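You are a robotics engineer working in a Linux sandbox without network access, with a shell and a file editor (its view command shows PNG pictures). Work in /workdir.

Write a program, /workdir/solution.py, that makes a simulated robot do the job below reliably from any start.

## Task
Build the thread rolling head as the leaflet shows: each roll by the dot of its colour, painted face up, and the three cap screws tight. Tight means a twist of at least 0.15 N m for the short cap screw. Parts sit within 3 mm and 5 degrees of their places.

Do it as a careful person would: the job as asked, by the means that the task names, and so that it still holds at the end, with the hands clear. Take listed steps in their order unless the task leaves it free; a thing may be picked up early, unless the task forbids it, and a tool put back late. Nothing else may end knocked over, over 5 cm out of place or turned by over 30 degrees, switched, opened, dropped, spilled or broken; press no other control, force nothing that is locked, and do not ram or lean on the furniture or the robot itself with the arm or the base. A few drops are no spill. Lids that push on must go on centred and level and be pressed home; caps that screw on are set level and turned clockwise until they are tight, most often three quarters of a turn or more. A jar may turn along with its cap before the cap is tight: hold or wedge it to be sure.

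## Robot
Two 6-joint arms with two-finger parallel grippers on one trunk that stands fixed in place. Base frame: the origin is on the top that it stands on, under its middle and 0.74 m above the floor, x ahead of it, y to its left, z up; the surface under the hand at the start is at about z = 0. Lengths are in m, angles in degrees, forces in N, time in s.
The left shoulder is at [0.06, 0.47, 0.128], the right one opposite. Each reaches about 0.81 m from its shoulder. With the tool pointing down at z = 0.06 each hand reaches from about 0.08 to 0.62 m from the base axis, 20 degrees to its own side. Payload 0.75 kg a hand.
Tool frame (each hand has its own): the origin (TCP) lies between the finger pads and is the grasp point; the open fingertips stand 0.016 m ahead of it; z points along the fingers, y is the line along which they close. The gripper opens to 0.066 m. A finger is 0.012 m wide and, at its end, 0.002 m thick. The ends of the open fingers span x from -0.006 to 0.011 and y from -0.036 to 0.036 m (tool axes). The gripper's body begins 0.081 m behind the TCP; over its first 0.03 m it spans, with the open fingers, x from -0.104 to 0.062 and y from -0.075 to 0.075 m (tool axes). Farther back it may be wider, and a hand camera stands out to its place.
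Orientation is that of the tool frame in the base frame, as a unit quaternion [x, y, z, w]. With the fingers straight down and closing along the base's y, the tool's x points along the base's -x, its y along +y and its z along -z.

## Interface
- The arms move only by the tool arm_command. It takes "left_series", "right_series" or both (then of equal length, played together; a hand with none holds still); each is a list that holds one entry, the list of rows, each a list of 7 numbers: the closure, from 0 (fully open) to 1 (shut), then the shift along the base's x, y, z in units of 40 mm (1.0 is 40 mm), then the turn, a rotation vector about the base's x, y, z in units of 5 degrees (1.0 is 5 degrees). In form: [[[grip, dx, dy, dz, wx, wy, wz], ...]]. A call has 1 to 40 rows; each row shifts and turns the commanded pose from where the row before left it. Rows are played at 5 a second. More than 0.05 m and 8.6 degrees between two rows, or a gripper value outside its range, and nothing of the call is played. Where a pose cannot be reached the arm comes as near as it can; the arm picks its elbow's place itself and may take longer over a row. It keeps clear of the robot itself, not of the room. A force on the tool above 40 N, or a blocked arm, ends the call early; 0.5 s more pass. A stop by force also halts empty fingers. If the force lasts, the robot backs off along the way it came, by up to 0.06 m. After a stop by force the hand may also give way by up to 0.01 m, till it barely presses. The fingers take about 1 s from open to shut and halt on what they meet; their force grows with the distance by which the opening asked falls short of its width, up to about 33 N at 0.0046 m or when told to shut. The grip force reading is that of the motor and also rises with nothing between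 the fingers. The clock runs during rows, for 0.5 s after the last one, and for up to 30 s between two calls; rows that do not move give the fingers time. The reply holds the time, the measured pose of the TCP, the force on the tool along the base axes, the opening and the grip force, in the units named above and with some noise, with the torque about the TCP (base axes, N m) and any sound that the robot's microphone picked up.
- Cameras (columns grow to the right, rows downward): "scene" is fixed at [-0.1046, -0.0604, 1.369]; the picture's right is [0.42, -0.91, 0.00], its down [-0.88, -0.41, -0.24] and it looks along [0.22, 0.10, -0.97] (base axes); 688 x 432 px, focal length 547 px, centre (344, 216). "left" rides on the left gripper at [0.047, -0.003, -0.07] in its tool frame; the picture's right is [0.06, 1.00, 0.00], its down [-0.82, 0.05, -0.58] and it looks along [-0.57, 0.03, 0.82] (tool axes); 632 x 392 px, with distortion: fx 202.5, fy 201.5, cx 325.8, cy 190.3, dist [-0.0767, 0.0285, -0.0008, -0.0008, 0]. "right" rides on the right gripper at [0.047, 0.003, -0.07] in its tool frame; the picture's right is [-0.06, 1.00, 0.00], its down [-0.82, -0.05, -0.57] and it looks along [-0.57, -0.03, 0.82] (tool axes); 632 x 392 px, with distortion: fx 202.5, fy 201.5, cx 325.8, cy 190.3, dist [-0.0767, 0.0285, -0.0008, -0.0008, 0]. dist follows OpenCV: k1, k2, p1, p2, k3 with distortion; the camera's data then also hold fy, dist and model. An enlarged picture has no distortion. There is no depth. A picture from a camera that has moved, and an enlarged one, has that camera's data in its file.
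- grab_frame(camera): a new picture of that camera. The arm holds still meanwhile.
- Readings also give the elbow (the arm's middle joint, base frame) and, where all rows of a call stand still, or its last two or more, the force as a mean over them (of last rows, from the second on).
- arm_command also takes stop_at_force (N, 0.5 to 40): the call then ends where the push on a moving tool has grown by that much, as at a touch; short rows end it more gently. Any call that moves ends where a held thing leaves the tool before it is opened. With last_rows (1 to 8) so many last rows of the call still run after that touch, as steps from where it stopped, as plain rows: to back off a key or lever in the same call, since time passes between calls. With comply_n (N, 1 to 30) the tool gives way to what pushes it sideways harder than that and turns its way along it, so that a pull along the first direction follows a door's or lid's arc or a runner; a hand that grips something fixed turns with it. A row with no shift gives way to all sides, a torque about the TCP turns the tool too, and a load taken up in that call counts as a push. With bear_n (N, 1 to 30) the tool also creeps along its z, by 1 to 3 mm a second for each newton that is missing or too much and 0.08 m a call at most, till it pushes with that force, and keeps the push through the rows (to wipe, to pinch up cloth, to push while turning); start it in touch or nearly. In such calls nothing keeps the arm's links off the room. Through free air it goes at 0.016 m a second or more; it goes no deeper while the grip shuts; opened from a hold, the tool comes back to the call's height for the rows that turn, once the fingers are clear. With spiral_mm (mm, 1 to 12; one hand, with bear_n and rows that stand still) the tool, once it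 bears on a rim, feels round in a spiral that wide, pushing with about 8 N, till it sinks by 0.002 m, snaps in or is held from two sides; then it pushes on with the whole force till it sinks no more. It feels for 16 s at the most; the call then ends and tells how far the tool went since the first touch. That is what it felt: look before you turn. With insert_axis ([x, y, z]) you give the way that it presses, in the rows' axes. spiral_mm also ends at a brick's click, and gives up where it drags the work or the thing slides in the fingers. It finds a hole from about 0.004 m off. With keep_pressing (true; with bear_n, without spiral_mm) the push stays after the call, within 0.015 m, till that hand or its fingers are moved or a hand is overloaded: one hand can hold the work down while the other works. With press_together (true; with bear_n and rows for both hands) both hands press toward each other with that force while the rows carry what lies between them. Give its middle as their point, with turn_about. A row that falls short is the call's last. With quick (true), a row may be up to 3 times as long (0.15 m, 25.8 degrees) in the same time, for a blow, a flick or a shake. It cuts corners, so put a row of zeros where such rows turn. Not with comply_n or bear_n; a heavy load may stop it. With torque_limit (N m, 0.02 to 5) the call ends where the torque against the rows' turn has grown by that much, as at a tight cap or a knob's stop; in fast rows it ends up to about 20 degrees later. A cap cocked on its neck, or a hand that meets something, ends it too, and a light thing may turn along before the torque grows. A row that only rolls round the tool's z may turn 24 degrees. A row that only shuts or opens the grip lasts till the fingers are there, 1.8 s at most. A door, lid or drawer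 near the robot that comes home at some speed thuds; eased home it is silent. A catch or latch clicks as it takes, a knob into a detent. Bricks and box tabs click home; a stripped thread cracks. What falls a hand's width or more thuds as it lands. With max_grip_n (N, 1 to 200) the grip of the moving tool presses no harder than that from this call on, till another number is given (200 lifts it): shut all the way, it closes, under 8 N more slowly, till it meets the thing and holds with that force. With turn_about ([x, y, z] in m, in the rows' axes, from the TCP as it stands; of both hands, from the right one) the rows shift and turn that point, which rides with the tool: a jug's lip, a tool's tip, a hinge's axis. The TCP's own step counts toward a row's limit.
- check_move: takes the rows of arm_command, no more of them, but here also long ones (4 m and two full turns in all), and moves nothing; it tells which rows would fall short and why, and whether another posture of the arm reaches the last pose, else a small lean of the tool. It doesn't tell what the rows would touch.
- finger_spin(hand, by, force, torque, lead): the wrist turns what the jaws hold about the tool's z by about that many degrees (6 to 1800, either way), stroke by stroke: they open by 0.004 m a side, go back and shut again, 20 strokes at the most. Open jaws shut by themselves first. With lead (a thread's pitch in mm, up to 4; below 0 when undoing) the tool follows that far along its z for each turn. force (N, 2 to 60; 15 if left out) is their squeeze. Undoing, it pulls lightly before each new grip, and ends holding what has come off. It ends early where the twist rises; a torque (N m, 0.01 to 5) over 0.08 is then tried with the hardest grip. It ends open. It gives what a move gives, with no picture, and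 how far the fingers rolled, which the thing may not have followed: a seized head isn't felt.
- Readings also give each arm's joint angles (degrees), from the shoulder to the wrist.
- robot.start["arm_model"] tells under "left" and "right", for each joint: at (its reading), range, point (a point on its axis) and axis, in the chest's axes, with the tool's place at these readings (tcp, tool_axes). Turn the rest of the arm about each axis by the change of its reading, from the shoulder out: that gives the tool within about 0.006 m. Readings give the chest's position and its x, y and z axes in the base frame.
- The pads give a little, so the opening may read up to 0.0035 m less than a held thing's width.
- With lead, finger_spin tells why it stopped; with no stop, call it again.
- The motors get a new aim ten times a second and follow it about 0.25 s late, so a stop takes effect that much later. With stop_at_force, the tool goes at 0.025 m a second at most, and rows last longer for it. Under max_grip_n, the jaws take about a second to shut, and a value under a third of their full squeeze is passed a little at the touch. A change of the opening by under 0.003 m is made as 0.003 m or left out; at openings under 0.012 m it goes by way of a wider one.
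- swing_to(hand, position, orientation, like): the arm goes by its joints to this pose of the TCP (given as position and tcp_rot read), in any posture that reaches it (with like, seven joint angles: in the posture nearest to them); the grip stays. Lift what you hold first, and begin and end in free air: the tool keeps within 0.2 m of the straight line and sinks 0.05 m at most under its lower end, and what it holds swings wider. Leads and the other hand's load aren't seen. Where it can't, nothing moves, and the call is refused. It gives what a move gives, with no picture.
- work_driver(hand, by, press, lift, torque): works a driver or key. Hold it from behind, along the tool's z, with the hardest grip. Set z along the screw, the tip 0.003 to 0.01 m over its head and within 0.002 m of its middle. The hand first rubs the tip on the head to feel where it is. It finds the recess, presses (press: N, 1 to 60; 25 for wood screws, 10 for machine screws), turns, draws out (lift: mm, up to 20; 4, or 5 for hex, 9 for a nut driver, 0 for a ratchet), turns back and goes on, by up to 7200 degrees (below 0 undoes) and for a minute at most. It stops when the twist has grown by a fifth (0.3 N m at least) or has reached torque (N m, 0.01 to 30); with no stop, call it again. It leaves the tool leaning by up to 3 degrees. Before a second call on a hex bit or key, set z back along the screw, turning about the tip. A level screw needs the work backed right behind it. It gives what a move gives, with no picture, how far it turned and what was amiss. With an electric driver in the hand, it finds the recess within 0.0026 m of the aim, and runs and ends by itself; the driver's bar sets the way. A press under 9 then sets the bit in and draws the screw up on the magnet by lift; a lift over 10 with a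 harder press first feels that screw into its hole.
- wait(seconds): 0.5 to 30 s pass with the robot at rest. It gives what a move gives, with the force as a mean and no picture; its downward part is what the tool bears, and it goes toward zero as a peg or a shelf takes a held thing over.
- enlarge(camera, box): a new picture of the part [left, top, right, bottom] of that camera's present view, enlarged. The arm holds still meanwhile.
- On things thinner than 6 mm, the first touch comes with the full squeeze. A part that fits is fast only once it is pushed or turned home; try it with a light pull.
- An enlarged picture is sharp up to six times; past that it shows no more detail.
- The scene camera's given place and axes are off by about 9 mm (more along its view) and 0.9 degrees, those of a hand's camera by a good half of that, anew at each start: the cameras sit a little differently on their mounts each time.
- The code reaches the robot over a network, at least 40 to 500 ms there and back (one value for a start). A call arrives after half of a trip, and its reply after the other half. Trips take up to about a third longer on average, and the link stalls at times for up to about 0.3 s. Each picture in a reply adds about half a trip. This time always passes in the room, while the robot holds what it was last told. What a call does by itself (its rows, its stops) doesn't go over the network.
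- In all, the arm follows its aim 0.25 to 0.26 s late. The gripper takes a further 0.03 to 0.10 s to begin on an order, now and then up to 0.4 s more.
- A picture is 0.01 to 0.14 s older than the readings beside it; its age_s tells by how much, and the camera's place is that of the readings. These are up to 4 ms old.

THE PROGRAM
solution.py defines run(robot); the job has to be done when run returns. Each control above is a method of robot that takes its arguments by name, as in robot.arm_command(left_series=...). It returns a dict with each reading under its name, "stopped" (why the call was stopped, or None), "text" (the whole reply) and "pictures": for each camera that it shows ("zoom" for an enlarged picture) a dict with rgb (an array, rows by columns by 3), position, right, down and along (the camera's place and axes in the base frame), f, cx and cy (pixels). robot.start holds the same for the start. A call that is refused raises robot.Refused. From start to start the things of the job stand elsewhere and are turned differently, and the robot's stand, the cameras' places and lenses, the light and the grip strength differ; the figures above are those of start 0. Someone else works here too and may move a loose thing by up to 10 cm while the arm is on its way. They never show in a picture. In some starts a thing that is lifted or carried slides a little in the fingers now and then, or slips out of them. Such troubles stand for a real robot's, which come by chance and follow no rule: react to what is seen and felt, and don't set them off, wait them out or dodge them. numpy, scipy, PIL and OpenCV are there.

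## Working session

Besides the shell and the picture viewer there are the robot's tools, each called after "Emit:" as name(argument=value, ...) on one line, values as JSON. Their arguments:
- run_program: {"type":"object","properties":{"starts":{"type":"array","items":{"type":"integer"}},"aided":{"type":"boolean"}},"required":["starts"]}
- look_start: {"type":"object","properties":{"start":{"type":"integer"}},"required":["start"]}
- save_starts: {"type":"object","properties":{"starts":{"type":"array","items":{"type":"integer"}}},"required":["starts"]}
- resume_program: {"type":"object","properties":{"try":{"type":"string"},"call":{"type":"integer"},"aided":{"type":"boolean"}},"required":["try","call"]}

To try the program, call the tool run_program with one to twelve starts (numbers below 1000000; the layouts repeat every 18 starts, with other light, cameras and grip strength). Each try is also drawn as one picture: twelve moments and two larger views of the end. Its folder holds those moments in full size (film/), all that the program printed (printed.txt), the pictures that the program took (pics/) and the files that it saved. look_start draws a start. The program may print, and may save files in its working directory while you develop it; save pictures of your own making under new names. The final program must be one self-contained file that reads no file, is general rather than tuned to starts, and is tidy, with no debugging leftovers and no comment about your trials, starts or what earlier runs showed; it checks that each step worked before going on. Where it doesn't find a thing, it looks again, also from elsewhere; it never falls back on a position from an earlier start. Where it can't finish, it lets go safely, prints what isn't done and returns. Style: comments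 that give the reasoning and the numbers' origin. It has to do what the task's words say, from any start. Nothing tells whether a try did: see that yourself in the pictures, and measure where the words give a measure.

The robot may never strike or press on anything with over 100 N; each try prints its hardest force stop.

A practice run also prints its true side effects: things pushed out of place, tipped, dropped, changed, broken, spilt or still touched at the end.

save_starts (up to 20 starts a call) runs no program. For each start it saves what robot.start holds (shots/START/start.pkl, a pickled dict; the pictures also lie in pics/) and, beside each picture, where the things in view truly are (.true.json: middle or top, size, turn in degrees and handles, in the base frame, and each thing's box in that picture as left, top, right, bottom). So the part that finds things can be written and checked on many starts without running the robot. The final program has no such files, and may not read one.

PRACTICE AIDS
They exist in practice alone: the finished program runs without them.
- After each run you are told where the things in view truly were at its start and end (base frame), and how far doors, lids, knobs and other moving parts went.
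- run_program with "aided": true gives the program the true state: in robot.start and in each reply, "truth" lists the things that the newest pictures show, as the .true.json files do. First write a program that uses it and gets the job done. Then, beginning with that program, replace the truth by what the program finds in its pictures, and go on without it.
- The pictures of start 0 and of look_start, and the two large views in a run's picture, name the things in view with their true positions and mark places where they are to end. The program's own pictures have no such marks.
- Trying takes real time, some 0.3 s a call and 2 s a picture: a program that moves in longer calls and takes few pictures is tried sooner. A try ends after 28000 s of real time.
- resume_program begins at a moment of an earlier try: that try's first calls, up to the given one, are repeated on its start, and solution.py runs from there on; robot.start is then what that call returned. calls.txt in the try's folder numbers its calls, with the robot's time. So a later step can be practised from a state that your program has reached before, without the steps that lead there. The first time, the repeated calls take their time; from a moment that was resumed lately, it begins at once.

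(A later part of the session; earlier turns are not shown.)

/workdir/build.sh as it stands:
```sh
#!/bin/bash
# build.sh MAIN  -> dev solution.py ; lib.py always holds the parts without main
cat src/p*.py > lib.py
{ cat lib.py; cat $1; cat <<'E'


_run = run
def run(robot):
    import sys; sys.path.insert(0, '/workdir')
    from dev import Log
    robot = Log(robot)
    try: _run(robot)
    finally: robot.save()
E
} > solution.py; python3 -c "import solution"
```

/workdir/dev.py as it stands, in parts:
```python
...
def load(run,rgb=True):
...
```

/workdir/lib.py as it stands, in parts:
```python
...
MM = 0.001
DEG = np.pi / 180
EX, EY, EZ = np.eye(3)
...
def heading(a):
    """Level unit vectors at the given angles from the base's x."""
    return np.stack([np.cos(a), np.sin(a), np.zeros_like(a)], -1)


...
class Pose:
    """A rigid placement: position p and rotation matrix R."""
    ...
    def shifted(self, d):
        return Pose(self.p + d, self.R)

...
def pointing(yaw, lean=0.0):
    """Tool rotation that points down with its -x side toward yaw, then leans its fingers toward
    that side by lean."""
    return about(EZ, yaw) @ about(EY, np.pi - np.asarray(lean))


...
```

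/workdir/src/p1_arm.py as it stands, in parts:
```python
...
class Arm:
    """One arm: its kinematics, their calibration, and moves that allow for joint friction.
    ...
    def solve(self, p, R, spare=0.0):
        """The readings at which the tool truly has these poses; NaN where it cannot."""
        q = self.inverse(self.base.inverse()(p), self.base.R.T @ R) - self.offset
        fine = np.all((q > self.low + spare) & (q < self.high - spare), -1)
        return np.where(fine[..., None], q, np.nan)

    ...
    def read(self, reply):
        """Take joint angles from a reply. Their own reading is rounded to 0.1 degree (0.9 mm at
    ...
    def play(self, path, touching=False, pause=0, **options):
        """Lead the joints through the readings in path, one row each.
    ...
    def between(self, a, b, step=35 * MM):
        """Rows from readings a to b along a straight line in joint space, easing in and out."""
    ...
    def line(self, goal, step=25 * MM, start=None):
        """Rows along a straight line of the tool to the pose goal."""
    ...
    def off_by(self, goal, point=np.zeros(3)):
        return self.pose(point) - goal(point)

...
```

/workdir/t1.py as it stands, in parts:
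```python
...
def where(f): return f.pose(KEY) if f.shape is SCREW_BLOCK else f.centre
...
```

```bash
cd /workdir && cut -c1-260 runs/015_start0/say.txt | tail -n +5
```

```text
[53 86s] add spindle 2 left 0.83 [419.9 139.9  36.5] lean 0.0
[55 94s]   look spindle [(np.float64(1.0), np.float64(0.61)), (np.float64(1.0), np.float64(0.61))] [ 0.   1.9 -0.3] 0.86
[58 101s]     down [ 0.9 -0.6  1.3] [-42.4  32.1  76.6   2.2  72.2   7.6]
[59 102s]   shut 12.6 32.6 [-0.8  0.4 -1.1]
[62 107s]   load 0.87 0.75 grip [-0.7  0.1  0.5] foot [-1.3  0.1  0.5] [ 0. -1.  0.]
[62 107s]   head 0.96 0.57 [0.1 0.1 0.3] [-0.1  0.   0. ]
[64 110s]   load 0.86 0.75 grip [-0.   0.   0.1] foot [0.  0.  0.1] [0. 0. 0.]
[64 110s]   head 0.98 0.55 [-0.1  0.2  0.1] [-0. -0.  0.]
[65 113s]     settle [-0.9  0.1 -0.9]
[66 116s]     settle [-1.  -0.1 -0. ]
[67 118s]     settle [ 1.6  1.  -0.2]
[68 121s]     settle [ 0.4 -0.4  1.4]
[69 123s]   lower to 7.0 [ 0.4 -0.2  7.3] [ 1.2 -1.5  1. ] 12.6
[70 125s]   lower to -3.0 [ 0.5 -0.6 -0.3] [ 0.6  0.5 11.8] 12.6
[74 132s]   head 0.95 0.84 [-0.1 -0.2 -0.1] [-0.  0. -0.]
[74 132s]   inspect spindle 0.73 0.75 [ 0.5 -0.4  1. ] [-0.2 -0.1 -0. ]
[74 132s] add spindle 0 left 1.24 [446.8 105.1  36.5] lean 7.5
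[76 134s]   look spindle [(np.float64(0.98), np.float64(0.63)), (np.float64(0.98), np.float64(0.63))] [ 0.2  2.1 -0.2] 0.81
[79 142s]     settle [-1.2 -0.5  0.8]
[80 144s]     settle [0.1 0.4 0.4]
[81 147s]     down [-0.1  1.2 -1.2] [-42.1  35.7  71.1  -0.8  67.6  24.3]
[82 148s]   shut 12.6 32.8 [1.7 0.6 1.5]
[85 154s]   load 0.61 0.75 grip [ 1.  -0.  -2.3] foot [-0.3  0.  -2.2] [-0.1 -2.2  0.6]
[85 154s]   head 0.93 0.63 [ 0.2  0.1 -0.1] [-0. -0. -0.]
[87 157s]   load 0.74 0.74 grip [-0.7  0.1  1.9] foot [-0.4 -0.   1.9] [ 0.2  0.5 -0.4]
[87 157s]   head 0.96 0.45 [-0.  -0.1  0. ] [-0.  0. -0.]
[88 160s]     settle [-0.4 -0.1  1. ]
[89 163s]   lower to 7.0 [0.2 0.4 6.7] [ 0.  -0.4  0.7] 12.6
[90 165s]   lower to -3.0 [ 0.5 -0.7  1. ] [-0.7  0.7 13. ] 12.6
[94 170s]   head 0.94 0.82 [-0.2 -0.1  0.2] [-0.  0.  0.]
[94 170s]   inspect spindle 0.75 0.76 [ 0.3 -0.9  0.6] [-0.9 -0.2 -0. ]
[94 170s] add spindle 1 left 2.05 [473.7  72.5  36.6] lean 15.0
[96 173s]   look spindle [(np.float64(0.83), np.float64(0.6)), (np.float64(0.83), np.float64(0.6))] [-0.  -0.2 -0.1] 0.81
[99 180s]     settle [ 1.6 -1.6  3.8]
[100 183s]     settle [ 0.6 -1.1  0.6]
[101 185s]     down [-0.7  0.1 -0.4] [-44.6  38.9  66.    4.4  61.3  -9.8]
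[102 187s]   shut 12.6 32.9 [ 1.3 -0.6  1.4]
[105 193s]   load 0.77 0.73 grip [-0.9  0.2  1. ] foot [-2.1  0.1  1.3] [ 0.  -2.1 -0.5]
[105 193s]   head 0.78 0.56 [ 0.2 -0.1 -0.3] [-0.  0. -0.]
[107 196s]   load 0.77 0.74 grip [ 0.2 -0.  -0. ] foot [ 0.6 -0.1 -0.1] [ 0.   0.6 -0.2]
[107 196s]   head 0.79 0.46 [0.  0.  0.2] [-0.  0.  0.]
[108 199s]     settle [-1.  -0.2  0.8]
[109 201s]     settle [ 1.  -0.8  0.7]
[110 204s]     settle [-0.1  0.6 -1.2]
[111 206s]   lower to 7.0 [0.  0.3 8.9] [ 0.3 -0.9  0.6] 12.6
[112 208s]   lower to -3.0 [ 0.2 -0.3  0. ] [-1.4  0.1  4.9] 12.6
[116 215s]   head 0.86 0.5 [-0.2  0.3 -0.1] [-0.1  0.  -0. ]
[116 215s]   inspect spindle 0.81 0.75 [-0.2  0.3 -0.8] [-0.3  0.1 -0. ]
[116 215s] add ring 0 left 7.49 [488.8 355.1   4.3] lean 0.0
[118 220s]   look ring [(np.float64(0.87), np.float64(1.0)), (np.float64(0.87), np.float64(1.0))] [0.4 0.2 0.8] 0.26
[121 227s]     down [-0.1 -0.8  0.3] [-14.9  27.   93.    2.2  60.7 -16.4]
[122 228s]   shut 24.4 33.8 [-0.2 -0.9 -0.1]
[125 235s]   load 0.65 1.0 grip [ 0.8  0.1 -0.4] foot [ 0.6  0.1 -0.4] [ 0.  -2.2  0. ]
[125 235s]   head 0.96 0.66 [ 0.1 -0.3  0.1] [-0.  0.  0.]
[127 238s]   load 0.59 1.0 grip [-0.2 -0.   0.4] foot [-0.4 -0.   0.4] [ 0.  -1.2  0.1]
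[127 238s]   head 0.95 0.63 [ 0.  -0.1 -0.1] [-0.  0. -0.]
[128 241s]     settle [ 0.1 -0.4 -1.9]
[129 244s]     settle [-1.1 -0.8  0.3]
[130 246s]     settle [ 0.2  0.6 -0.4]
[131 248s]   lower to 42.0 [ 0.8  0.  42.6] [ 1.2 -1.3  2. ] 24.4
[132 251s]   lower to 29.0 [ 0.7 -0.6 29.5] [ 0.8 -0.6  2.3] 24.4
[133 254s]   lower to -3.0 [0.2 0.2 0.4] [ 0.3  0.  12.3] 24.4
[137 260s]   head 0.95 0.76 [-0.1  0.2 -0.1] [-0.  0.  0.]
[137 260s]   inspect ring 0.95 0.69 [ 0.1 -0.2  1.1] [ 0.2 -0.1 -0. ]
[137 260s] add ring 2 left 7.51 [326.2 163.5   4.3] lean 0.0
[139 263s]   look ring [(np.float64(0.97), np.float64(1.0)), (np.float64(0.97), np.float64(1.0))] [ 0.1 -0.1  0.1] 0.27
[142 270s]     down [-0.7  0.2  0.6] [-49.3  20.9 103.4   2.5  56.5   9.2]
[143 272s]   shut 24.1 33.6 [ 0.7 -0.6 -0.2]
[146 277s]   load 0.65 0.97 grip [0.3 0.1 0.2] foot [0.3 0.1 0.2] [0.1 0.2 0. ]
[146 277s]   head 0.96 0.5 [ 0.3 -0.2  0. ] [-0.  0. -0.]
[148 279s]   load 0.65 0.97 grip [-0. -0.  0.] foot [-0. -0.  0.] [-0.  -0.2 -0. ]
[148 279s]   head 0.97 0.56 [-0.1 -0.  -0. ] [-0.  0. -0.]
[149 282s]     settle [-0.7  1.4 -1.4]
[150 285s]     settle [ 0.6 -1.3  1.3]
[151 287s]     settle [ 0.4 -0.7  0.2]
[152 290s]   lower to 42.0 [-0.8  1.  41.7] [ 1.  -1.2  1.3] 24.1
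[153 292s]   lower to 29.0 [-0.7  0.8 29. ] [ 0.  -0.9  0.9] 24.1
[154 295s]   lower to -3.0 [-0.1 -0.  -0.2] [-0.3  0.3 10.9] 24.1
[158 301s]   head 0.93 0.75 [-0.2  0.2  0.2] [-0.  0. -0.]
[158 301s]   inspect ring 0.93 0.7 [0.4 0.  1.3] [ 0.3 -0.1 -0. ]
[158 301s] add ring 1 left 11.39 [193.  407.6   4.3] lean 15.0
[160 305s]   look ring [(np.float64(0.91), np.float64(1.0)), (np.float64(0.92), np.float64(1.0))] [-0.5  0.9  0.5] 0.21
[163 312s]     settle [ 1.1 -0.4  0.6]
[164 314s]     settle [-0.6  0.2 -0.9]
[165 317s]     down [ 0.4 -1.4  0.8] [-26.6 -10.6 148.2   3.2  57.7   1.4]
[166 318s]   shut 24.4 33.2 [-0.5 -1.2 -0.5]
[169 326s]   load 0.69 0.97 grip [-0.2  0.2  0.5] foot [-0.3  0.2  0.5] [ 0.  -0.2  0.1]
[169 326s]   head 0.98 0.68 [ 0.2 -0.2  0. ] [-0. -0. -0.]
[171 329s]   load 0.69 0.97 grip [ 0.  -0.  -0.1] foot [ 0.1 -0.  -0.1] [-0.   0.5 -0. ]
[171 329s]   head 0.97 0.59 [-0.2  0.1  0. ] [-0.  0.  0.]
[172 332s]     settle [-1.3 -0.  -0.6]
[173 334s]     settle [-0.2 -0.5 -0.8]
[174 336s]   lower to 42.0 [ 0.2 -1.  42.7] [-0.4 -0.9  1.6] 24.4
[175 339s]   lower to 29.0 [-0.3 -0.5 29.8] [ 0.8 -1.2  0.4] 24.4
[176 342s]   lower to -3.0 [ 1.5 -0.6  0.1] [ 0.6 -2.   7.6] 24.1
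[180 348s]   head 0.97 0.82 [ 0.3 -0.2 -0. ] [-0. -0.  0.]
[180 348s]   inspect ring 0.98 0.78 [-0.6  0.4  1.6] [0.  0.1 0. ]
[180 348s] add red roll 0 left 2.39 [202.3 -99.2  13.9] lean 15.0
[182 351s]   look red roll [(np.float64(0.92), np.float64(1.0)), (np.float64(0.92), np.float64(1.0))] [-0.5 -0.3  0.1] 0.22
[185 358s]     settle [-1.1 -1.   1. ]
[186 361s]     settle [-1.  -0.2 -0.1]
[187 363s]     down [-0.6 -0.1  1.1] [-74.7  43.1  62.7  -2.5  60.2  15.8]
[188 365s]   shut 34.7 33.2 [ 0.3 -0.5  0.3]
[191 370s]   load 0.69 0.99 grip [0.3 0.1 0.7] foot [0.2 0.1 0.8] [ 0.  -0.2 -0.1]
[191 370s]   head 0.9 0.61 [-0.2  0.2 -0. ] [-0.  0. -0.]
[193 373s]   load 0.67 0.99 grip [-0.  0. -0.] foot [-0.   0.1 -0. ] [-0.  -0.   0.2]
[193 373s]   head 0.94 0.46 [ 0.1 -0.2 -0.1] [-0.  0. -0.]
[194 376s]     settle [-0.1 -0.1 -0.2]
[195 378s]   lower to 33.5 [-0.1 -0.6 32.7] [ 0.5 -0.4  0.1] 34.7
[196 380s]   lower to 20.5 [-0.4  0.2 19.6] [ 0.6 -0.3 -0.1] 34.7
[197 383s]   lower to -3.0 [ 0.4 -1.2  0. ] [-0.2  1.9 10.3] 34.7
[201 390s]   head 0.87 0.76 [-0.1  0.2  0.1] [-0.  0.  0.]
[201 390s]   inspect red roll 0.51 0.95 [0.1 0.2 0.7] [-0.4 -0.3  0. ]
[201 390s] add blue roll 1 left 2.76 [321.6 -58.8  13.4] lean 15.0
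[203 392s]   look blue roll [(np.float64(1.0), np.float64(1.0)), (np.float64(1.0), np.float64(1.0))] [-0.2  0.3  0.5] 0.25
[206 400s]     settle [ 1.1  0.9 -0. ]
[207 402s]     settle [-0.4  0.2 -0.6]
[208 404s]     down [ 0.6 -0.8 -0.7] [-65.3  44.6  60.3   7.9  61.8 -24.1]
[209 406s]   shut 35.3 33.1 [-1.1  0.   1.7]
[212 412s]   load 0.74 1.0 grip [-0.3  0.1  0.8] foot [-0.4  0.1  0.8] [ 0.  -0.3 -0. ]
[212 412s]   head 0.93 0.56 [-0.1 -0.1 -0.3] [-0.1 -0.  -0. ]
[214 414s]   load 0.75 1.0 grip [-0.1  0.   0.1] foot [-0.1  0.   0.1] [-0.  -0.1  0. ]
[214 414s]   head 0.83 0.52 [-0.1 -0.1  0.1] [-0. -0. -0.]
[215 417s]     settle [-1.8 -0.9  0.1]
[216 420s]     settle [ 0.2 -0.   0.7]
[217 422s]   lower to 33.5 [-0.4  0.7 32.1] [ 0.  -1.9  1.2] 35.3
[218 424s]   lower to 20.5 [-1.   0.1 20.2] [ 0.3 -1.   0.5] 35.3
[219 427s]   lower to -3.0 [ 0.4 -0.7  0. ] [-1.2 -0.6 10.5] 35.3
[223 433s]   head 0.89 0.66 [-0.  -0.2  0.1] [-0.1  0.   0. ]
[223 433s]   inspect blue roll 0.63 0.95 [-0.2  0.7  0.8] [-0.2 -0.1 -0. ]
[223 433s] add yellow roll 2 right 9.25 [  94.3 -145.7   14.3] lean 22.5
[226 443s]   look yellow roll [(np.float64(1.0), np.float64(1.0)), (np.float64(1.0), np.float64(1.0))] [ 0.  -0.5 -0.8] 0.15
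[229 450s]     settle [-0.9 -0.1  0.5]
[230 453s]     down [ 0.5  0.1 -0.8] [ 70.2   0.1 135.   34.   36.  -71.9]
[231 454s]   shut 35.3 33.3 [ 0.4 -1.1  0.9]
[234 462s]   load 0.84 0.99 grip [-0.3 -0.4  0.9] foot [-0.4 -0.4  0.9] [-0.  -0.4  0. ]
[234 462s]   head 0.82 0.44 [-0.  -0.2 -0.2] [-0.   0.   0.1]
[236 464s]   load 0.85 0.99 grip [-0.  -0.   0.1] foot [-0.  -0.1  0.1] [ 0.  -0.  -0.2]
[236 464s]   head 0.85 0.42 [-0.   0.1  0. ] [-0.  0.  0.]
[237 467s]     settle [-1.  -1.  -4.1]
[238 470s]     settle [-0.1 -1.4  0.6]
[239 472s]     settle [-0.8  0.6  2.7]
[240 475s]     settle [0.5 0.8 0.7]
[241 477s]   lower to 33.5 [ 0.2  0.1 31.6] [ 4.3  9.  -0.7] 35.3
[242 479s]   lower to 20.5 [-0.1 -0.6 18.2] [ 0.1 -0.2 -1.5] 35.3
[243 482s]   lower to -3.0 [0.9 0.9 0.6] [-2.  -2.7  6.4] 35.3
[247 488s]   head 0.78 0.41 [ 0.1 -0.   0.2] [-0.   0.  -0.1]
[247 488s]   inspect yellow roll 0.71 0.95 [ 0.2 -0.4  1.3] [-0.3  0.3  0. ]
[247 488s] add plate 0 left 4.74 [345.4 439.8  11.3] lean 0.0
[250 496s]   look plate [(np.float64(0.88), np.float64(1.0)), (np.float64(0.88), np.float64(1.0))] [-0.   0.6 -0.1] 0.08
[253 503s]     down [ 1.2  1.1 -0. ] [ -6.4   1.1 130.3   2.9  48.7  39.7]
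[254 505s]   shut 35.8 32.9 [-0.   1.1  0.6]
[257 513s]   load 0.81 0.78 grip [0.1 0.1 0.3] foot [-0.1  0.   0.3] [ 0.1 -0.5 -0.5]
[257 513s]   head 0.99 0.34 [ 0.2  0.3 -0.1] [-0. -0.  0.]
[260 517s]   load 0.72 0.78 grip [ 0.   0.  -0.1] foot [-0.  -0.  -0.1] [ 0.1 -0.   0. ]
[260 517s]   head 1.0 0.11 [-0.1 -0.   0. ] [ 0.   0.  -0.1]
[261 520s]     settle [0.5 0.3 0.6]
[262 522s]   lower to 6.8 [0.1 0.2 6.7] [ 1.  -0.1 -3.1] 35.8
[263 524s]   lower to -3.0 [ 0.7 -0.7 -0.1] [ 0.5 -0.4 11.2] 35.8
[267 530s]   head 1.0 0.12 [-0.2 -0.1  0.3] [ 0. -0.  0.]
[267 530s]   inspect plate 0.76 0.79 [ 0.   0.4 -0. ] [ 0.5 -0.   0.9]
[267 530s] add screw 2 right 4.52 [404.1 -67.9  20.3] lean 7.5
[270 541s]   look screw [(np.float64(1.0), np.float64(0.62)), (np.float64(1.0), np.float64(0.62))] [-0.1 -0.1  0.4] 0.26
[273 548s]     down [-0.3 -0.8 -0.6] [47.9 37.3 69.9  2.6 67.4  3.1]
[274 550s]   shut 12.3 33.0 [ 0.6 -0.9  1.4]
[277 555s]   load 0.83 0.71 grip [ 0.3 -0.2 -0.3] foot [-0.3 -0.2 -0.2] [ 0.  -1.5 -0.1]
[277 555s]   head 0.82 0.43 [0.1 0.3 0. ] [ 0.4 -0.1  0.1]
[279 558s]   load 0.61 0.71 grip [ 0.1 -0.  -0.2] foot [ 0.2  0.1 -0.2] [-0.2  0.2  0.5]
[279 558s]   head 0.77 0.24 [ 0.   0.1 -0.1] [ 0. -0. -0.]
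[280 561s]     settle [ 0.2 -0.9 -4.1]
[281 563s]     settle [ 0.6 -0.2  2. ]
[282 566s]     settle [ 0.9 -0.3  0.5]
[283 568s]     settle [ 0.6 -0.9  1. ]
[284 571s]     settle [-0.8  1.5 -0.1]
[285 573s]     settle [ 0.2  0.3 -0.7]
[286 576s]   lower to 14.0 [ 1.4  2.3 21.8] [ 1.1  1.3 10.9] 12.3
[286 576s] TROUBLE the screw has caught on its way down
```

```bash
cd /workdir && cut -c1-700 runs/015_start6/say.txt | sed -n '/add plate/,$p'; tail -n 7 runs/015_start9/say.txt;  tail -n 7 runs/015_start8/say.txt
```

```text
[264 543s] add plate 0 left 3.71 [459.6 383.7  11.1] lean 0.0
[266 548s]   look plate [(np.float64(0.89), np.float64(1.0)), (np.float64(0.89), np.float64(1.0))] [ 0.  -0.3  0.1] 0.13
[269 555s]     down [-0.2 -0.2 -0.8] [-11.9  19.9 102.7  -1.9  57.2 -30.4]
[270 557s]   shut 36.7 32.5 [ 0.3 -0.   1. ]
[273 564s]   load 0.72 0.78 grip [-0.1 -0.   0.5] foot [-0.2  0.   0.5] [-0.1 -0.4 -0. ]
[273 564s]   head 0.94 0.33 [ 0.6  0.2 -0.5] [ 0. -0.  0.]
[276 568s]   load 0.67 0.78 grip [ 0.  -0.1  0. ] foot [ 0. -0.  0.] [-0.  0. -0.]
[276 568s]   head 1.0 0.11 [-0.   0.1  0. ] [ 0. -0. -0.]
[277 572s]     settle [-0.8 -0.1 -0.3]
[278 574s]     settle [ 0.5 -0.3  0.1]
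[279 576s]   lower to 6.8 [0.4 0.1 7.7] [ 0.3 -1.3 -2.4] 36.7
[280 579s]   lower to -3.0 [ 0.6 -0.4  0. ] [ 1.7 -3.1  8.7] 36.7
[284 585s]   head 1.0 0.12 [-0.  -0.5  0.5] [ 0. -0.  0.]
[284 585s]   inspect plate 0.76 0.77 [-0.8  0.2  0.2] [ 0.3 -0.3  0.1]
[284 585s] add screw 2 right 4.3 [ 374.1 -104.4   19.6] lean 7.5
[287 596s]   look screw [(np.float64(1.0), np.float64(0.65)), (np.float64(1.0), np.float64(0.65))] [0.6 0.7 0.6] 0.41
[290 603s]     settle [ 1.2 -3.5  1.4]
[291 606s]     settle [-0.7  1.9  1. ]
[292 608s]     settle [1.6 0.  0. ]
[293 611s]     settle [-1.1  1.7 -1.3]
[294 614s]     settle [-1.2 -3.  -2.2]
[295 616s]     settle [0.7 1.6 1.4]
[296 619s]     down [ 1.  -0.2 -0.3] [51.4 30.1 82.6 -4.7 68.  98. ]
[297 620s]   shut 12.0 33.3 [-0.9  0.6  0.7]
[300 627s]   load 0.84 0.63 grip [0.  0.2 0.2] foot [-0.4 -0.1  0.2] [ 0.6 -0.9 -1.8]
[300 627s]   head 0.77 0.31 [-0.1  0.8 -0. ] [ 0.3 -0.2  0. ]
[302 630s]   load 0.7 0.63 grip [-0.   0.1 -0. ] foot [ 0.2 -0.1 -0.1] [ 0.3  0.6 -0.8]
[302 630s]   head 0.77 0.22 [ 0.3  0.  -0. ] [ 0. -0. -0.]
[303 633s]     settle [-0.4 -0.1 -1.5]
[304 636s]     settle [-0.3  0.3  1.3]
[305 638s]   lower to 14.0 [-0.6 -0.6 11.4] [1.4 1.4 1.2] 11.7
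[306 640s]   lower to 8.0 [-0.3  0.1  9.3] [-3.4 -8.1  1.9] 11.7
[310 645s]   head 0.76 0.47 [ 0.2  0.3 -0.5] [ 0.3 -0.2  0. ]
[310 645s]   inspect screw 0.87 0.62 [ 0.2  0.4 -1.7] [-0.1 -0.2  0. ]
[314 657s]   head 0.72 0.37 [-0.1  0.1  0.1] [ 0.1 -0.2  0.1]
[314 657s]   inspect screw 1.0 0.65 [ 0.1 -0.8 -0.9] [ 0.1 -0.1  0. ]
[317 664s]     settle [ 1.7  0.  -2.7]
[318 667s]     settle [-1.6  0.4 -0.3]
[319 670s]     settle [1.1 0.2 0.2]
[320 672s]     settle [ 1.2 -0.1  0.2]
[321 675s]     settle [-0.5  0.2 -0.2]
[322 677s]     down [ 0.3 -1.4  1.3] [-65.   27.6  74.5  -1.4  77.8  -3.3]
[323 740s]   spin 8.31 [-0.4  0.5 -0.4] [-64.9  27.7  74.7  -1.5  78.1 144.7] None {'fingers rolled': 870.0, 'strokes': 6} ['fingers rolled: 870.0', 'strokes: 6']
[327 748s]   head 0.79 0.34 [0.2 0.4 0. ] [ 0.2 -0.2  0. ]
[327 748s]   inspect screw 1.0 0.65 [ 0.  -0.1 -2.5] [-0.  0. -0.]
[330 755s]     settle [ 0.7 -0.  -0.2]
[331 758s]     settle [-0.  -0.3  0.3]
[332 760s]     down [-0.3  0.5  1. ] [-64.9  27.5  75.2  -1.5  77.3  -3.3]
[333 827s]   spin 5.43 [-7.1 -5.2 -3.1] [-65.9  28.2  74.8  -1.4  77.1 146. ] None {'fingers rolled': 691.0, 'strokes': 7} ['fingers rolled: 691.0', 'strokes: 7']
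[337 836s]   head 0.6 0.35 [-0.6  2.7  0.3] [ 0.1 -0.1 -0.1]
[337 836s] TROUBLE the head is not where it was
[124 222s]   inspect spindle 0.77 0.62 [ 0.1 -0.  -0.7] [-0.3 -0.1 -0. ]
[124 222s] add ring 2 left 7.45 [265.7 144.9   4.4] lean 0.0
[126 226s]   look ring [(np.float64(1.0), np.float64(1.0)), (np.float64(1.0), np.float64(1.0))] [-0.3  0.8  0.2] 0.27
[129 233s]     settle [-0.7  0.2  0.2]
[130 236s]     down [-0.3  0.  -0.8] [-57.6  17.4 109.2   0.4  52.9 -13.2]
[131 238s]   shut 23.9 32.6 [ 1.3 -0.1  1.5]
[132 240s] TROUBLE the ring cannot be put on as it is held
[159 342s]   inspect ring 1.0 0.7 [0.1 0.1 1.1] [-0.4  0.  -0. ]
[159 342s] add ring 2 left 7.91 [172.5  25.1   4.3] lean 7.5
[161 345s]   look ring [(np.float64(1.0), np.float64(1.0)), (np.float64(1.0), np.float64(1.0))] [-0.5  0.7 -0.1] 0.17
[164 353s]     settle [-0.6  0.3  0.6]
[165 355s]     down [-0.3 -1.  -0. ] [-75.3  25.   96.8  -1.   52.5  14.6]
[166 357s]   shut 24.8 32.7 [-0.8  0.2  1.3]
[167 360s] TROUBLE the ring cannot be put on as it is held
```

```bash
cd /workdir && cat > mo5.py <<'E'
from viz import *
import sys
np.set_printoptions(precision=2,suppress=True,linewidth=220,floatmode='fixed')
run,a,b=sys.argv[1],int(sys.argv[2]),int(sys.argv[3])
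lg,notes,ps=load(run,False)
for i,t,k in notes:
    if t[0]=='play' and a<=i<=b: print(i,t[1][0],'miss',(k['q']-k['at'])/DEG,'way',k['way'].astype(int),'aim-at',(k['aim']-k['at'])/DEG,len(lg[i][1][t[1]+'_series'][0]),round(lg[i][2]['time_s']-lg[i-1][2]['time_s'],2))
E
python3 mo5.py runs/015_start6 288 296; python3 mo5.py runs/015_start6 315 322;  python3 mo5.py runs/015_start0 276 286; python3 mo5.py runs/015_start0 62 70; python3 - <<'E'
import sys; sys.path.insert(0,'/workdir')
from viz import *
np.set_printoptions(precision=2,suppress=True,linewidth=220,floatmode='fixed')
lg,notes,ps=load('/workdir/runs/015_start6',False)
for i in (291,292): print(np.array(lg[i][1]['right_series'][0])*[1,40,40,40,5,5,5])
E
```

```text
276 r miss [ 0.08 -0.43  0.01 -0.17 -0.05 -0.12] way [ 1 -1 -1  1  1  1] aim-at [ 0.15 -2.05 -1.05  0.18  0.11  0.09] 8 2.4
[[  0.65   3.76   3.51  22.70   2.02  -0.63  -0.09]
 [  0.65   0.00   0.00   0.00   0.00   0.00   0.00]
 [  0.65  -3.56  -1.82 -17.17  -1.70   1.00   0.24]
 [  0.65  -0.45   0.46  -2.79  -0.06  -0.08   0.07]
 [  0.65  -0.47   0.45  -2.79  -0.06  -0.08   0.07]
 [  0.65  -0.18   0.17  -1.05  -0.02  -0.03   0.03]
 [  0.65   0.00   0.00   0.00   0.00   0.00   0.00]
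 [  0.65   0.00   0.00   0.00   0.00   0.00   0.00]
 [  0.65   0.00   0.00   0.00   0.00   0.00   0.00]]
[[  0.65   2.96  -3.55  19.29   1.37  -0.49  -0.43]
 [  0.65   0.00   0.00   0.00   0.00   0.00   0.00]
 [  0.65  -1.32   0.95 -13.48  -1.14   0.54   0.25]
 [  0.65  -0.45   0.46  -2.79  -0.06  -0.08   0.07]
 [  0.65  -0.47   0.45  -2.79  -0.06  -0.08   0.07]
 [  0.65  -0.18   0.17  -1.05  -0.02  -0.03   0.03]
 [  0.65   0.00   0.00   0.00   0.00   0.00   0.00]
 [  0.65   0.00   0.00   0.00   0.00   0.00   0.00]
 [  0.65   0.00   0.00   0.00   0.00   0.00   0.00]]Traceback (most recent call last):
  File "/workdir/mo5.py", line 7, in <module>
    if t[0]=='play' and a<=i<=b: print(i,t[1][0],'miss',(k['q']-k['at'])/DEG,'way',k['way'].astype(int),'aim-at',(k['aim']-k['at'])/DEG,len(lg[i][1][t[1]+'_series'][0]),round(lg[i][2]['time_s']-lg[i-1][2]['time_s'],2))
                                                                                                                                                                                                  ~~~~~~~~~~^^^^^^^^^^
KeyError: 'time_s'
Traceback (most recent call last):
  File "/workdir/mo5.py", line 7, in <module>
    if t[0]=='play' and a<=i<=b: print(i,t[1][0],'miss',(k['q']-k['at'])/DEG,'way',k['way'].astype(int),'aim-at',(k['aim']-k['at'])/DEG,len(lg[i][1][t[1]+'_series'][0]),round(lg[i][2]['time_s']-lg[i-1][2]['time_s'],2))
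                                                                                                                                                                                                  ~~~~~~~~~~^^^^^^^^^^
KeyError: 'time_s'
Traceback (most recent call last):
  File "/workdir/mo5.py", line 7, in <module>
    if t[0]=='play' and a<=i<=b: print(i,t[1][0],'miss',(k['q']-k['at'])/DEG,'way',k['way'].astype(int),'aim-at',(k['aim']-k['at'])/DEG,len(lg[i][1][t[1]+'_series'][0]),round(lg[i][2]['time_s']-lg[i-1][2]['time_s'],2))
                                                                                                                                                                                                  ~~~~~~~~~~^^^^^^^^^^
KeyError: 'time_s'
Traceback (most recent call last):
  File "/workdir/mo5.py", line 7, in <module>
    if t[0]=='play' and a<=i<=b: print(i,t[1][0],'miss',(k['q']-k['at'])/DEG,'way',k['way'].astype(int),'aim-at',(k['aim']-k['at'])/DEG,len(lg[i][1][t[1]+'_series'][0]),round(lg[i][2]['time_s']-lg[i-1][2]['time_s'],2))
                                                                                                                                                                                                  ~~~~~~~~~~^^^^^^^^^^
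KeyError: 'time_s'
```

```bash
cd /workdir && sed -i "s/,round(lg\[i\]\[2\]\['time_s'\]-lg\[i-1\]\[2\]\['time_s'\],2))/)/" mo5.py; python3 mo5.py runs/015_start6 288 296; python3 mo5.py runs/015_start6 315 322;  python3 mo5.py runs/015_start0 276 286; python3 mo5.py runs/015_start0 62 70
```

```text
288 r miss [-0.03  0.05  0.11 -0.25 -0.13  0.62] way [0 0 0 0 0 0] aim-at [ 0.07 -0.20 -0.43 -0.19  0.00  0.14] 3
289 r miss [ 0.16  0.43 -0.34 -0.25 -0.10  0.49] way [-1  1  1  0 -1  0] aim-at [-0.15 -0.27 -0.27 -0.05 -0.16  0.00] 8
290 r miss [-0.24 -0.42  0.45 -0.33  0.03  0.27] way [ 1  1  1 -1 -1  1] aim-at [ 0.15 -0.27 -0.27 -0.19 -0.16  0.09] 9
291 r miss [ 0.17  0.26 -0.65  0.09  0.59  0.08] way [ 1  1  1 -1 -1  1] aim-at [ 0.15 -0.27 -0.27 -0.19 -0.16  0.09] 9
292 r miss [-0.16  0.21 -0.37  0.03  0.18  0.07] way [ 1  1  1 -1 -1  1] aim-at [ 0.15 -0.27 -0.27 -0.19 -0.16  0.09] 9
293 r miss [ 0.25  0.01  0.25 -0.09 -0.54  0.18] way [ 1  1  1 -1 -1  1] aim-at [ 0.15 -0.27 -0.27 -0.19 -0.16  0.09] 9
294 r miss [-0.16 -0.00  0.45  0.12  0.14 -0.03] way [ 1  1  1 -1 -1  1] aim-at [ 0.15 -0.27 -0.27 -0.19 -0.16  0.09] 9
295 r miss [ 0.02 -0.07 -0.16  0.07 -0.19 -0.23] way [ 1  1  1 -1 -1  1] aim-at [ 0.15 -0.27 -0.27 -0.19 -0.16  0.09] 9
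296 r miss [-0.10  0.18 -0.25 -0.03  0.18 -0.10] way [-1  1  1  0 -1  1] aim-at [-0.15 -0.27 -0.26 -0.04 -0.16  0.09] 8
315 l miss [-0.01 -0.06 -0.33 -0.01  0.23 -0.00] way [0 0 0 0 0 0] aim-at [-0.00 -1.86 -1.05  0.03  0.16  0.07] 3
316 l miss [ 0.09  0.20 -0.39  0.05  0.07 -0.20] way [ 1  1  1  0 -1  0] aim-at [ 0.15 -0.27 -0.31 -0.02 -0.17  0.00] 7
317 l miss [ 0.20  0.18  0.22 -0.04 -0.48  0.27] way [ 1  1  1  1 -1 -1] aim-at [ 0.15 -0.27 -0.31  0.13 -0.17 -0.09] 9
318 l miss [-0.18 -0.11  0.25  0.07 -0.01 -0.16] way [ 1  1  1  1 -1 -1] aim-at [ 0.15 -0.27 -0.31  0.13 -0.17 -0.09] 9
319 l miss [ 0.14 -0.26  0.38 -0.03 -0.53 -0.06] way [ 1  1  1  1 -1 -1] aim-at [ 0.15 -0.27 -0.31  0.13 -0.17 -0.09] 9
320 l miss [ 0.11  0.22 -0.38  0.05  0.29 -0.05] way [ 1  1  1  1 -1 -1] aim-at [ 0.15 -0.27 -0.31  0.13 -0.17 -0.09] 9
321 l miss [-0.04  0.18 -0.26 -0.00  0.41  0.14] way [ 1  1  1  1 -1 -1] aim-at [ 0.15 -0.27 -0.31  0.13 -0.17 -0.09] 9
322 l miss [-0.03  0.12 -0.44  0.09  0.19 -0.18] way [ 0  1  1  0 -1  0] aim-at [ 0.00 -0.27 -0.30 -0.01 -0.17  0.00] 8
276 r miss [ 0.08 -0.43  0.01 -0.17 -0.05 -0.12] way [ 1 -1 -1  1  1  1] aim-at [ 0.15 -2.05 -1.05  0.18  0.11  0.09] 8
278 r miss [-0.00  0.10  0.50  0.08 -0.47  0.11] way [ 0  1  1  0 -1  0] aim-at [ 0.00 -0.31 -0.33  0.02 -0.22  0.00] 9
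280 r miss [-0.01  0.50 -0.13 -0.13  0.20  0.22] way [ 1  1  1 -1 -1  1] aim-at [ 0.15 -0.31 -0.33 -0.13 -0.22  0.09] 9
281 r miss [-0.07 -0.05 -0.29 -0.00  0.29  0.20] way [ 1  1  1 -1 -1  1] aim-at [ 0.15 -0.31 -0.33 -0.13 -0.22  0.09] 9
282 r miss [-0.09 -0.20  0.28 -0.01 -0.30 -0.28] way [ 1  1  1 -1 -1  1] aim-at [ 0.15 -0.31 -0.33 -0.13 -0.22  0.09] 9
283 r miss [-0.18 -0.12  0.01  0.18  0.15 -0.28] way [ 1  1  1 -1 -1  1] aim-at [ 0.15 -0.31 -0.33 -0.13 -0.22  0.09] 9
284 r miss [ 0.16  0.55 -0.98 -0.04  0.70  0.01] way [ 1  1  1 -1 -1  1] aim-at [ 0.15 -0.31 -0.33 -0.13 -0.22  0.09] 9
285 r miss [ 0.01 -0.25  0.60 -0.04 -0.70  0.15] way [ 1  1  1 -1 -1  1] aim-at [ 0.15 -0.31 -0.33 -0.13 -0.22  0.09] 9
286 r miss [ 0.00 -0.49 -0.56 -0.04  0.08 -0.02] way [ 0  1  1  0 -1  0] aim-at [ 0.00 -0.31 -0.33  0.02 -0.22  0.00] 7
63 l miss [ 0.02 -0.18  0.32 -0.04 -0.43 -0.19] way [ 1  1  1  0 -1  0] aim-at [ 0.15 -0.26 -0.29  0.02 -0.16  0.00] 8
65 l miss [ 0.06  0.33 -0.34 -0.28  0.48 -0.21] way [-1  1  1 -1 -1  1] aim-at [-0.15 -0.26 -0.28 -0.13 -0.16  0.09] 9
66 l miss [-0.08  0.05 -0.08 -0.06  0.20  0.09] way [-1  1  1 -1 -1  1] aim-at [-0.15 -0.26 -0.28 -0.13 -0.16  0.09] 9
67 l miss [ 0.03 -0.13  0.27  0.40 -0.32 -0.20] way [-1  1  1 -1 -1  1] aim-at [-0.15 -0.26 -0.28 -0.13 -0.16  0.09] 9
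68 l miss [ 0.02 -0.06 -0.18 -0.00  0.14 -0.10] way [-1  1  1 -1 -1  1] aim-at [-0.15 -0.26 -0.28 -0.13 -0.16  0.09] 9
69 l miss [ 0.05 -0.03 -0.01 -0.09 -0.07  0.22] way [ 0  1  1  0 -1  0] aim-at [ 0.00 -0.26 -0.28  0.02 -0.16  0.00] 8
70 l miss [-0.02 -0.12 -0.34  0.01  0.34 -0.02] way [ 0  1  1  0 -1  0] aim-at [ 0.00 -0.26 -0.27  0.02 -0.16  0.00] 8
```

```bash
cd /workdir && cat > m_ramp.py <<'E'
def run(robot):
    A=Arm(robot,'left')
    r=.47; w=-50*DEG; goal=Pose(A.shoulder*[1,1,0]+r*heading(w)+.15*EZ,pointing(w))
    A.play(A.between(A.q,A.solve(goal.p,goal.R)),pause=3)
    end, above = A.line(goal, 1)[-1], A.line(goal.shifted(7 * MM * EZ), 1)[-1]
    run = np.where(end < above, -1, 1) * np.maximum(np.abs(end - above), 0.5 * DEG)
    def show(t):
        o=A.off_by(goal); robot.say(t,np.array([o@heading(w),o@heading(w+np.pi/2),o[2]])*1e4,(A.q-end)/DEG*100)
    for name,shares,pause,n in (('A',(1,1,.95,.55,.15,0),3,10),('B',(1,1,.95,.55,.15,0),0,4),('C',(1,1,.95,.55,.15,0),12,10),('D',(1,1,*np.linspace(.98,0,14)),3,10),('E',(1,1,.95,.55,.15,0),0,4),('F',(1,1,.95,0),3,10)):
        for k in range(n):
            A.play([end-s*run for s in shares],touching=True,pause=pause); show(name)
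            if name=='B':
                for j in range(5): A.play([],pause=1); show('  b')
            if name=='E':
                for j in range(3): A.read(robot.wait(seconds=.7)); show('  e')
E
./build.sh m_ramp.py
```

```text
(no output)
```

Emit:
run_program(starts=[6], aided=true)

```text
start 6: the program ran to its end; ended at 195 s after 81 calls; force stops 0; side effects: none; picture: runs/016_start6/film.png
truly, at the start (base frame, m): rolling head body middle [0.292, 0.064, 0.035], turned -99.0 degrees; roll spindle middle [0.313, 0.288, 0.036], turned -73.0 degrees; bronze thrust ring middle [0.458, 0.205, 0.004], turned 76.0 degrees; red thread roll middle [0.177, 0.017, 0.013], turned -100.0 degrees; roll spindle middle [0.326, 0.246, 0.036], turned -73.0 degrees; bronze thrust ring middle [0.155, 0.181, 0.004], turned -17.0 degrees; yellow thread roll middle [0.286, -0.134, 0.013], turned 1.0 degrees; roll spindle middle [0.338, 0.204, 0.036], turned -73.0 degrees; bronze thrust ring middle [0.215, 0.334, 0.004], turned -51.0 degrees; blue thread roll middle [0.264, -0.061, 0.013], turned -19.0 degrees; front plate middle [0.467, 0.382, 0.011], turned -70.0 degrees; short cap screw middle [0.427, -0.014, 0.005], turned -1.0 degrees; short cap screw middle [0.37, -0.108, 0.019], turned -90.0 degrees; short cap screw middle [0.535, -0.08, 0.005], turned -107.0 degrees; yellow hex key middle [0.37, -0.196, 0.065], turned 0.0 degrees; screw block middle [0.37, -0.13, 0.028], turned -90.0 degrees
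truly, at the end (base frame, m): rolling head body middle [0.292, 0.064, 0.035], turned -99.0 degrees; roll spindle middle [0.313, 0.288, 0.036], turned -73.0 degrees; bronze thrust ring middle [0.458, 0.205, 0.004], turned 76.0 degrees; red thread roll middle [0.177, 0.017, 0.013], turned -100.0 degrees; roll spindle middle [0.326, 0.246, 0.036], turned -73.0 degrees; bronze thrust ring middle [0.155, 0.181, 0.004], turned -17.0 degrees; yellow thread roll middle [0.286, -0.134, 0.013], turned 1.0 degrees; roll spindle middle [0.338, 0.204, 0.036], turned -73.0 degrees; bronze thrust ring middle [0.215, 0.334, 0.004], turned -51.0 degrees; blue thread roll middle [0.264, -0.061, 0.013], turned -19.0 degrees; front plate middle [0.467, 0.382, 0.011], turned -70.0 degrees; short cap screw middle [0.427, -0.014, 0.005], turned -1.0 degrees; short cap screw middle [0.37, -0.108, 0.019], turned -90.0 degrees; short cap screw middle [0.535, -0.08, 0.005], turned -107.0 degrees; yellow hex key middle [0.37, -0.196, 0.065], turned 0.0 degrees; spindle block middle [0.326, 0.246, 0.011], turned -73.0 degrees
```

```bash
cd /workdir && cat runs/016_start6/say.txt
```

```text
[2 6s] A [25.2  7.7 11.1] [ 14.9  36.6 -79.1 -13.3  23.   42.2]
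[3 8s] A [27.5  7.5 -5.9] [  4.8  47.1 -63.   10.1  -0.9  38.4]
[4 11s] A [19.6  5.5  1.5] [  7.7  16.6 -28.9  -2.3 -20.9  49.8]
[5 13s] A [19.5  8.3 -1.4] [ 10.4  22.1 -32.1  -0.7 -16.2  35.8]
[6 16s] A [ 24.1  15.3 -11.4] [  2.1  47.1 -52.4  39.2  -3.4  39.8]
[7 18s] A [ 16.7 -14.1   2.2] [-30.8  19.7 -35.4  32.5  -4.8  -1. ]
[8 21s] A [11.  -0.3 -4.8] [-11.2  20.4 -22.9  25.8  -2.9  19.1]
[9 24s] A [ 8.7 -5.5  9.8] [-20.1   5.6 -27.7  31.7   7.6  19.4]
[10 26s] A [20.3 -1.2  4.1] [ -6.2  37.6 -67.4  11.4  23.6  16.4]
[11 29s] A [23.9  2.9 -1.6] [ 12.4  32.8 -48.5 -21.1  -8.9  48.7]
[12 31s] B [ 2.2 -5.6 -2.1] [-16.    2.9  -0.4  21.7  -5.7  21. ]
[13 32s]   b [ 2.  -5.3 -4.9] [-19.1   5.    1.5  29.9  -6.9  19.7]
[14 33s]   b [ 0.5 -5.4 -6.8] [-18.8   6.1   3.6  28.7  -5.   19.9]
[15 34s]   b [ 0.6 -5.4 -9.8] [-18.8   9.3   4.1  28.7  -5.6  19.9]
[16 35s]   b [ -0.1  -4.9 -11.6] [-18.2  10.2   6.3  29.   -6.   20. ]
[17 36s]   b [ -0.1  -4.9 -13.4] [-18.2  11.5   7.7  29.   -7.3  20. ]
[18 38s] B [18.1  8.  -0.3] [ 13.6  22.4 -34.6  -9.3  -9.6  48.7]
[19 39s]   b [17.4  9.7 -3.9] [ 14.2  27.8 -36.5  -5.6  -4.8  48.7]
[20 40s]   b [17.  10.3 -5. ] [ 14.7  29.4 -36.7  -5.3  -3.2  48.9]
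[21 41s]   b [16.  11.2 -7.9] [ 17.1  31.4 -34.5  -8.2  -2.7  49.7]
[22 42s]   b [ 14.9  11.8 -10.3] [ 17.5  31.9 -30.5  -7.6  -4.   49.8]
[23 43s]   b [ 17.   10.9 -15.5] [ 14.3  37.3 -29.1  -2.6 -11.2  48.7]
[24 45s] B [12.5  3.5 -5.4] [  8.6  21.2 -23.1 -10.3  -6.9  50.3]
[25 46s]   b [ 13.   14.1 -24.6] [  8.6  44.9 -23.6  20.3  -5.4  49.3]
[26 47s]   b [ 11.9  14.6 -25.7] [  9.6  48.4 -27.1  19.4   2.3  49.7]
[27 48s]   b [ 11.8  14.6 -27.4] [  9.6  49.7 -25.7  19.4   1.   49.7]
[28 49s]   b [ 11.7  14.6 -28.3] [  9.6  50.3 -25.   19.4   0.4  49.7]
[29 50s]   b [ 11.3  12.6 -29.2] [  7.7  50.7 -23.8  18.3   0.4  49.1]
[30 52s] B [20.7 12.7 -5.6] [  6.1  48.6 -66.   22.   22.3  53.2]
[31 53s]   b [19.5 13.5 -8.5] [  4.   50.9 -64.   29.3  23.4  52.4]
[32 54s]   b [ 18.7  15.4 -13.5] [  5.9  50.5 -53.8  30.4  13.9  52.9]
[33 55s]   b [ 17.5  15.3 -15.4] [  5.8  51.1 -51.1  30.4  14.3  52.9]
[34 56s]   b [ 17.1  14.6 -18.3] [  5.1  54.  -50.   29.9  14.5  52.7]
[35 57s]   b [ 16.1  15.1 -20.3] [  6.1  55.3 -48.4  29.1  15.6  53. ]
[36 61s] C [13.6 -0.7  0.3] [  3.6  27.7 -44.3 -10.7  15.3  27.1]
[37 66s] C [ 23.3 -12.1   0.8] [-15.6  44.9 -72.3   2.2  21.4  18.6]
[38 70s] C [22.8 -5.7  2. ] [  2.3  51.2 -84.7 -21.7  37.9  48.7]
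[39 74s] C [  8.1  -1.1 -10.8] [ -6.   42.2 -45.9  10.9  34.3  16.5]
[40 79s] C [15.  -2.3  1. ] [ -3.3  37.7 -61.5   1.3  32.2  29.3]
[41 83s] C [4.1 6.4 0. ] [  3.9  15.4 -24.4   9.   18.2  38.2]
[42 88s] C [17.   3.6  1.2] [ 17.7  38.3 -62.6 -31.6  27.8  60.7]
[43 92s] C [11.7  5.9 -1.7] [  8.1  45.7 -68.9  -2.1  51.   39.8]
[44 96s] C [ 14.  -10.   -1.8] [-12.1  36.2 -53.8   0.1  26.   41.4]
[45 101s] C [12.2  9.2 -5.2] [  7.5  43.2 -58.1   8.7  36.9  39.3]
[46 105s] D [ 16.5  24.5 -21.5] [ 30.9  72.3 -72.8  -2.6  44.5  67.6]
[47 110s] D [  8.6   9.4 -17. ] [ 12.5  39.5 -29.6  -2.6  13.9  26.4]
[48 114s] D [ 12.4  20.3 -17.1] [ 19.4  48.7 -43.9  12.5  20.4  49.7]
[49 119s] D [ 12.3  18.1 -20. ] [ 22.5  65.9 -65.5  -1.3  47.3  58.1]
[50 124s] D [  0.   18.4 -26.7] [ 25.8  48.7 -25.3  -8.2  34.2  47.7]
[51 128s] D [ -5.   33.3 -39. ] [ 47.7  37.1  16.5 -16.8  -1.3  70.1]
[52 133s] D [ -2.7  30.1 -38.9] [ 36.3  55.7 -13.    0.9  28.3  69.2]
[53 138s] D [ -4.5  25.2 -35.1] [ 39.1  33.6  14.7 -19.5  -0.9  37.4]
[54 142s] D [ -7.1  34.2 -47.3] [39.2 51.9  9.4  6.1 14.1 41.2]
[55 147s] D [-10.7  25.5 -57. ] [ 44.7  34.2  56.  -31.9 -31.6  58.1]
[56 149s] E [-14.7  31.4 -52.7] [ 34.7  25.   62.2   8.6 -28.4  46.7]
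[57 150s]   e [-13.3  33.8 -58.1] [ 37.   30.9  63.1  10.3 -33.   47.3]
[58 152s]   e [-14.8  33.7 -62.2] [ 36.9  32.5  68.7  10.2 -35.3  47.3]
[59 153s]   e [-16.9  34.1 -65.1] [ 37.8  33.8  72.2   9.3 -33.3  47.6]
[60 155s] E [-18.7  33.  -49.8] [39.1 38.3 35.7  2.9 15.5 41.3]
[61 157s]   e [-20.3  32.8 -53.5] [39.4 40.7 39.2  1.7 16.  41.5]
[62 158s]   e [-19.   32.3 -55.5] [39.  41.5 41.7  1.4  9.5 41.3]
[63 160s]   e [-21.3  32.8 -59.3] [38.9 43.7 45.7  3.1 11.6 41.2]
[64 162s] E [-13.3  28.4 -41.5] [34.9 33.  28.  -0.7  8.6 47.1]
[65 163s]   e [-14.7  29.5 -46.1] [36.1 35.4 32.9  0.   7.  47.4]
[66 164s]   e [-15.6  32.8 -57.9] [40.4 45.9 39.3 -0.8  2.8 48.7]
[67 166s]   e [-15.6  34.1 -60.9] [41.7 49.2 39.8 -0.   2.4 49.1]
[68 168s] E [-18.2  44.3 -31.5] [51.  22.  26.2  7.5 23.3 47. ]
[69 169s]   e [-19.   44.1 -41.7] [50.6 28.3 35.9  7.9 14.9 46.9]
[70 171s]   e [-20.2  44.7 -45.5] [50.7 31.2 38.6  9.6 15.4 46.9]
[71 172s]   e [-20.3  43.7 -46.9] [48.6 34.1 36.8 11.5 18.1 46.2]
[72 175s] F [-19.8  20.2 -33.6] [ 33.6  17.3  37.5 -20.9  14.7  40.4]
[73 177s] F [-14.2  13.6 -50.1] [17.2 43.1 28.7 -1.6 11.4 20.9]
[74 179s] F [ -9.6  27.7 -65.6] [33.5 58.5 34.1  0.9 -7.2 39.6]
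[75 181s] F [  0.5  15.6 -41.5] [ 28.9  74.6 -37.7 -23.4  49.9  39. ]
[76 183s] F [ 14.1  16.9 -34.9] [ 21.8 101.7 -93.5  -3.1  78.1  36.2]
[77 186s] F [ -7.9   9.4 -45. ] [11.8 59.4 -6.9 -0.8 36.5 26.1]
[78 188s] F [ -8.5  25.9 -26.2] [ 32.5  57.1 -39.4  -2.   75.7  39.4]
[79 190s] F [-18.4  40.6 -21.9] [ 53.2  34.3 -11.6  -8.1  69.4  66.8]
[80 192s] F [-35.1  25.6 -36.2] [ 44.4 -10.1  85.9 -30.4  -0.7  57.9]
[81 194s] F [-22.8  27.7 -67.8] [ 38.2  31.7  80.9 -10.  -26.6  55.4]
```

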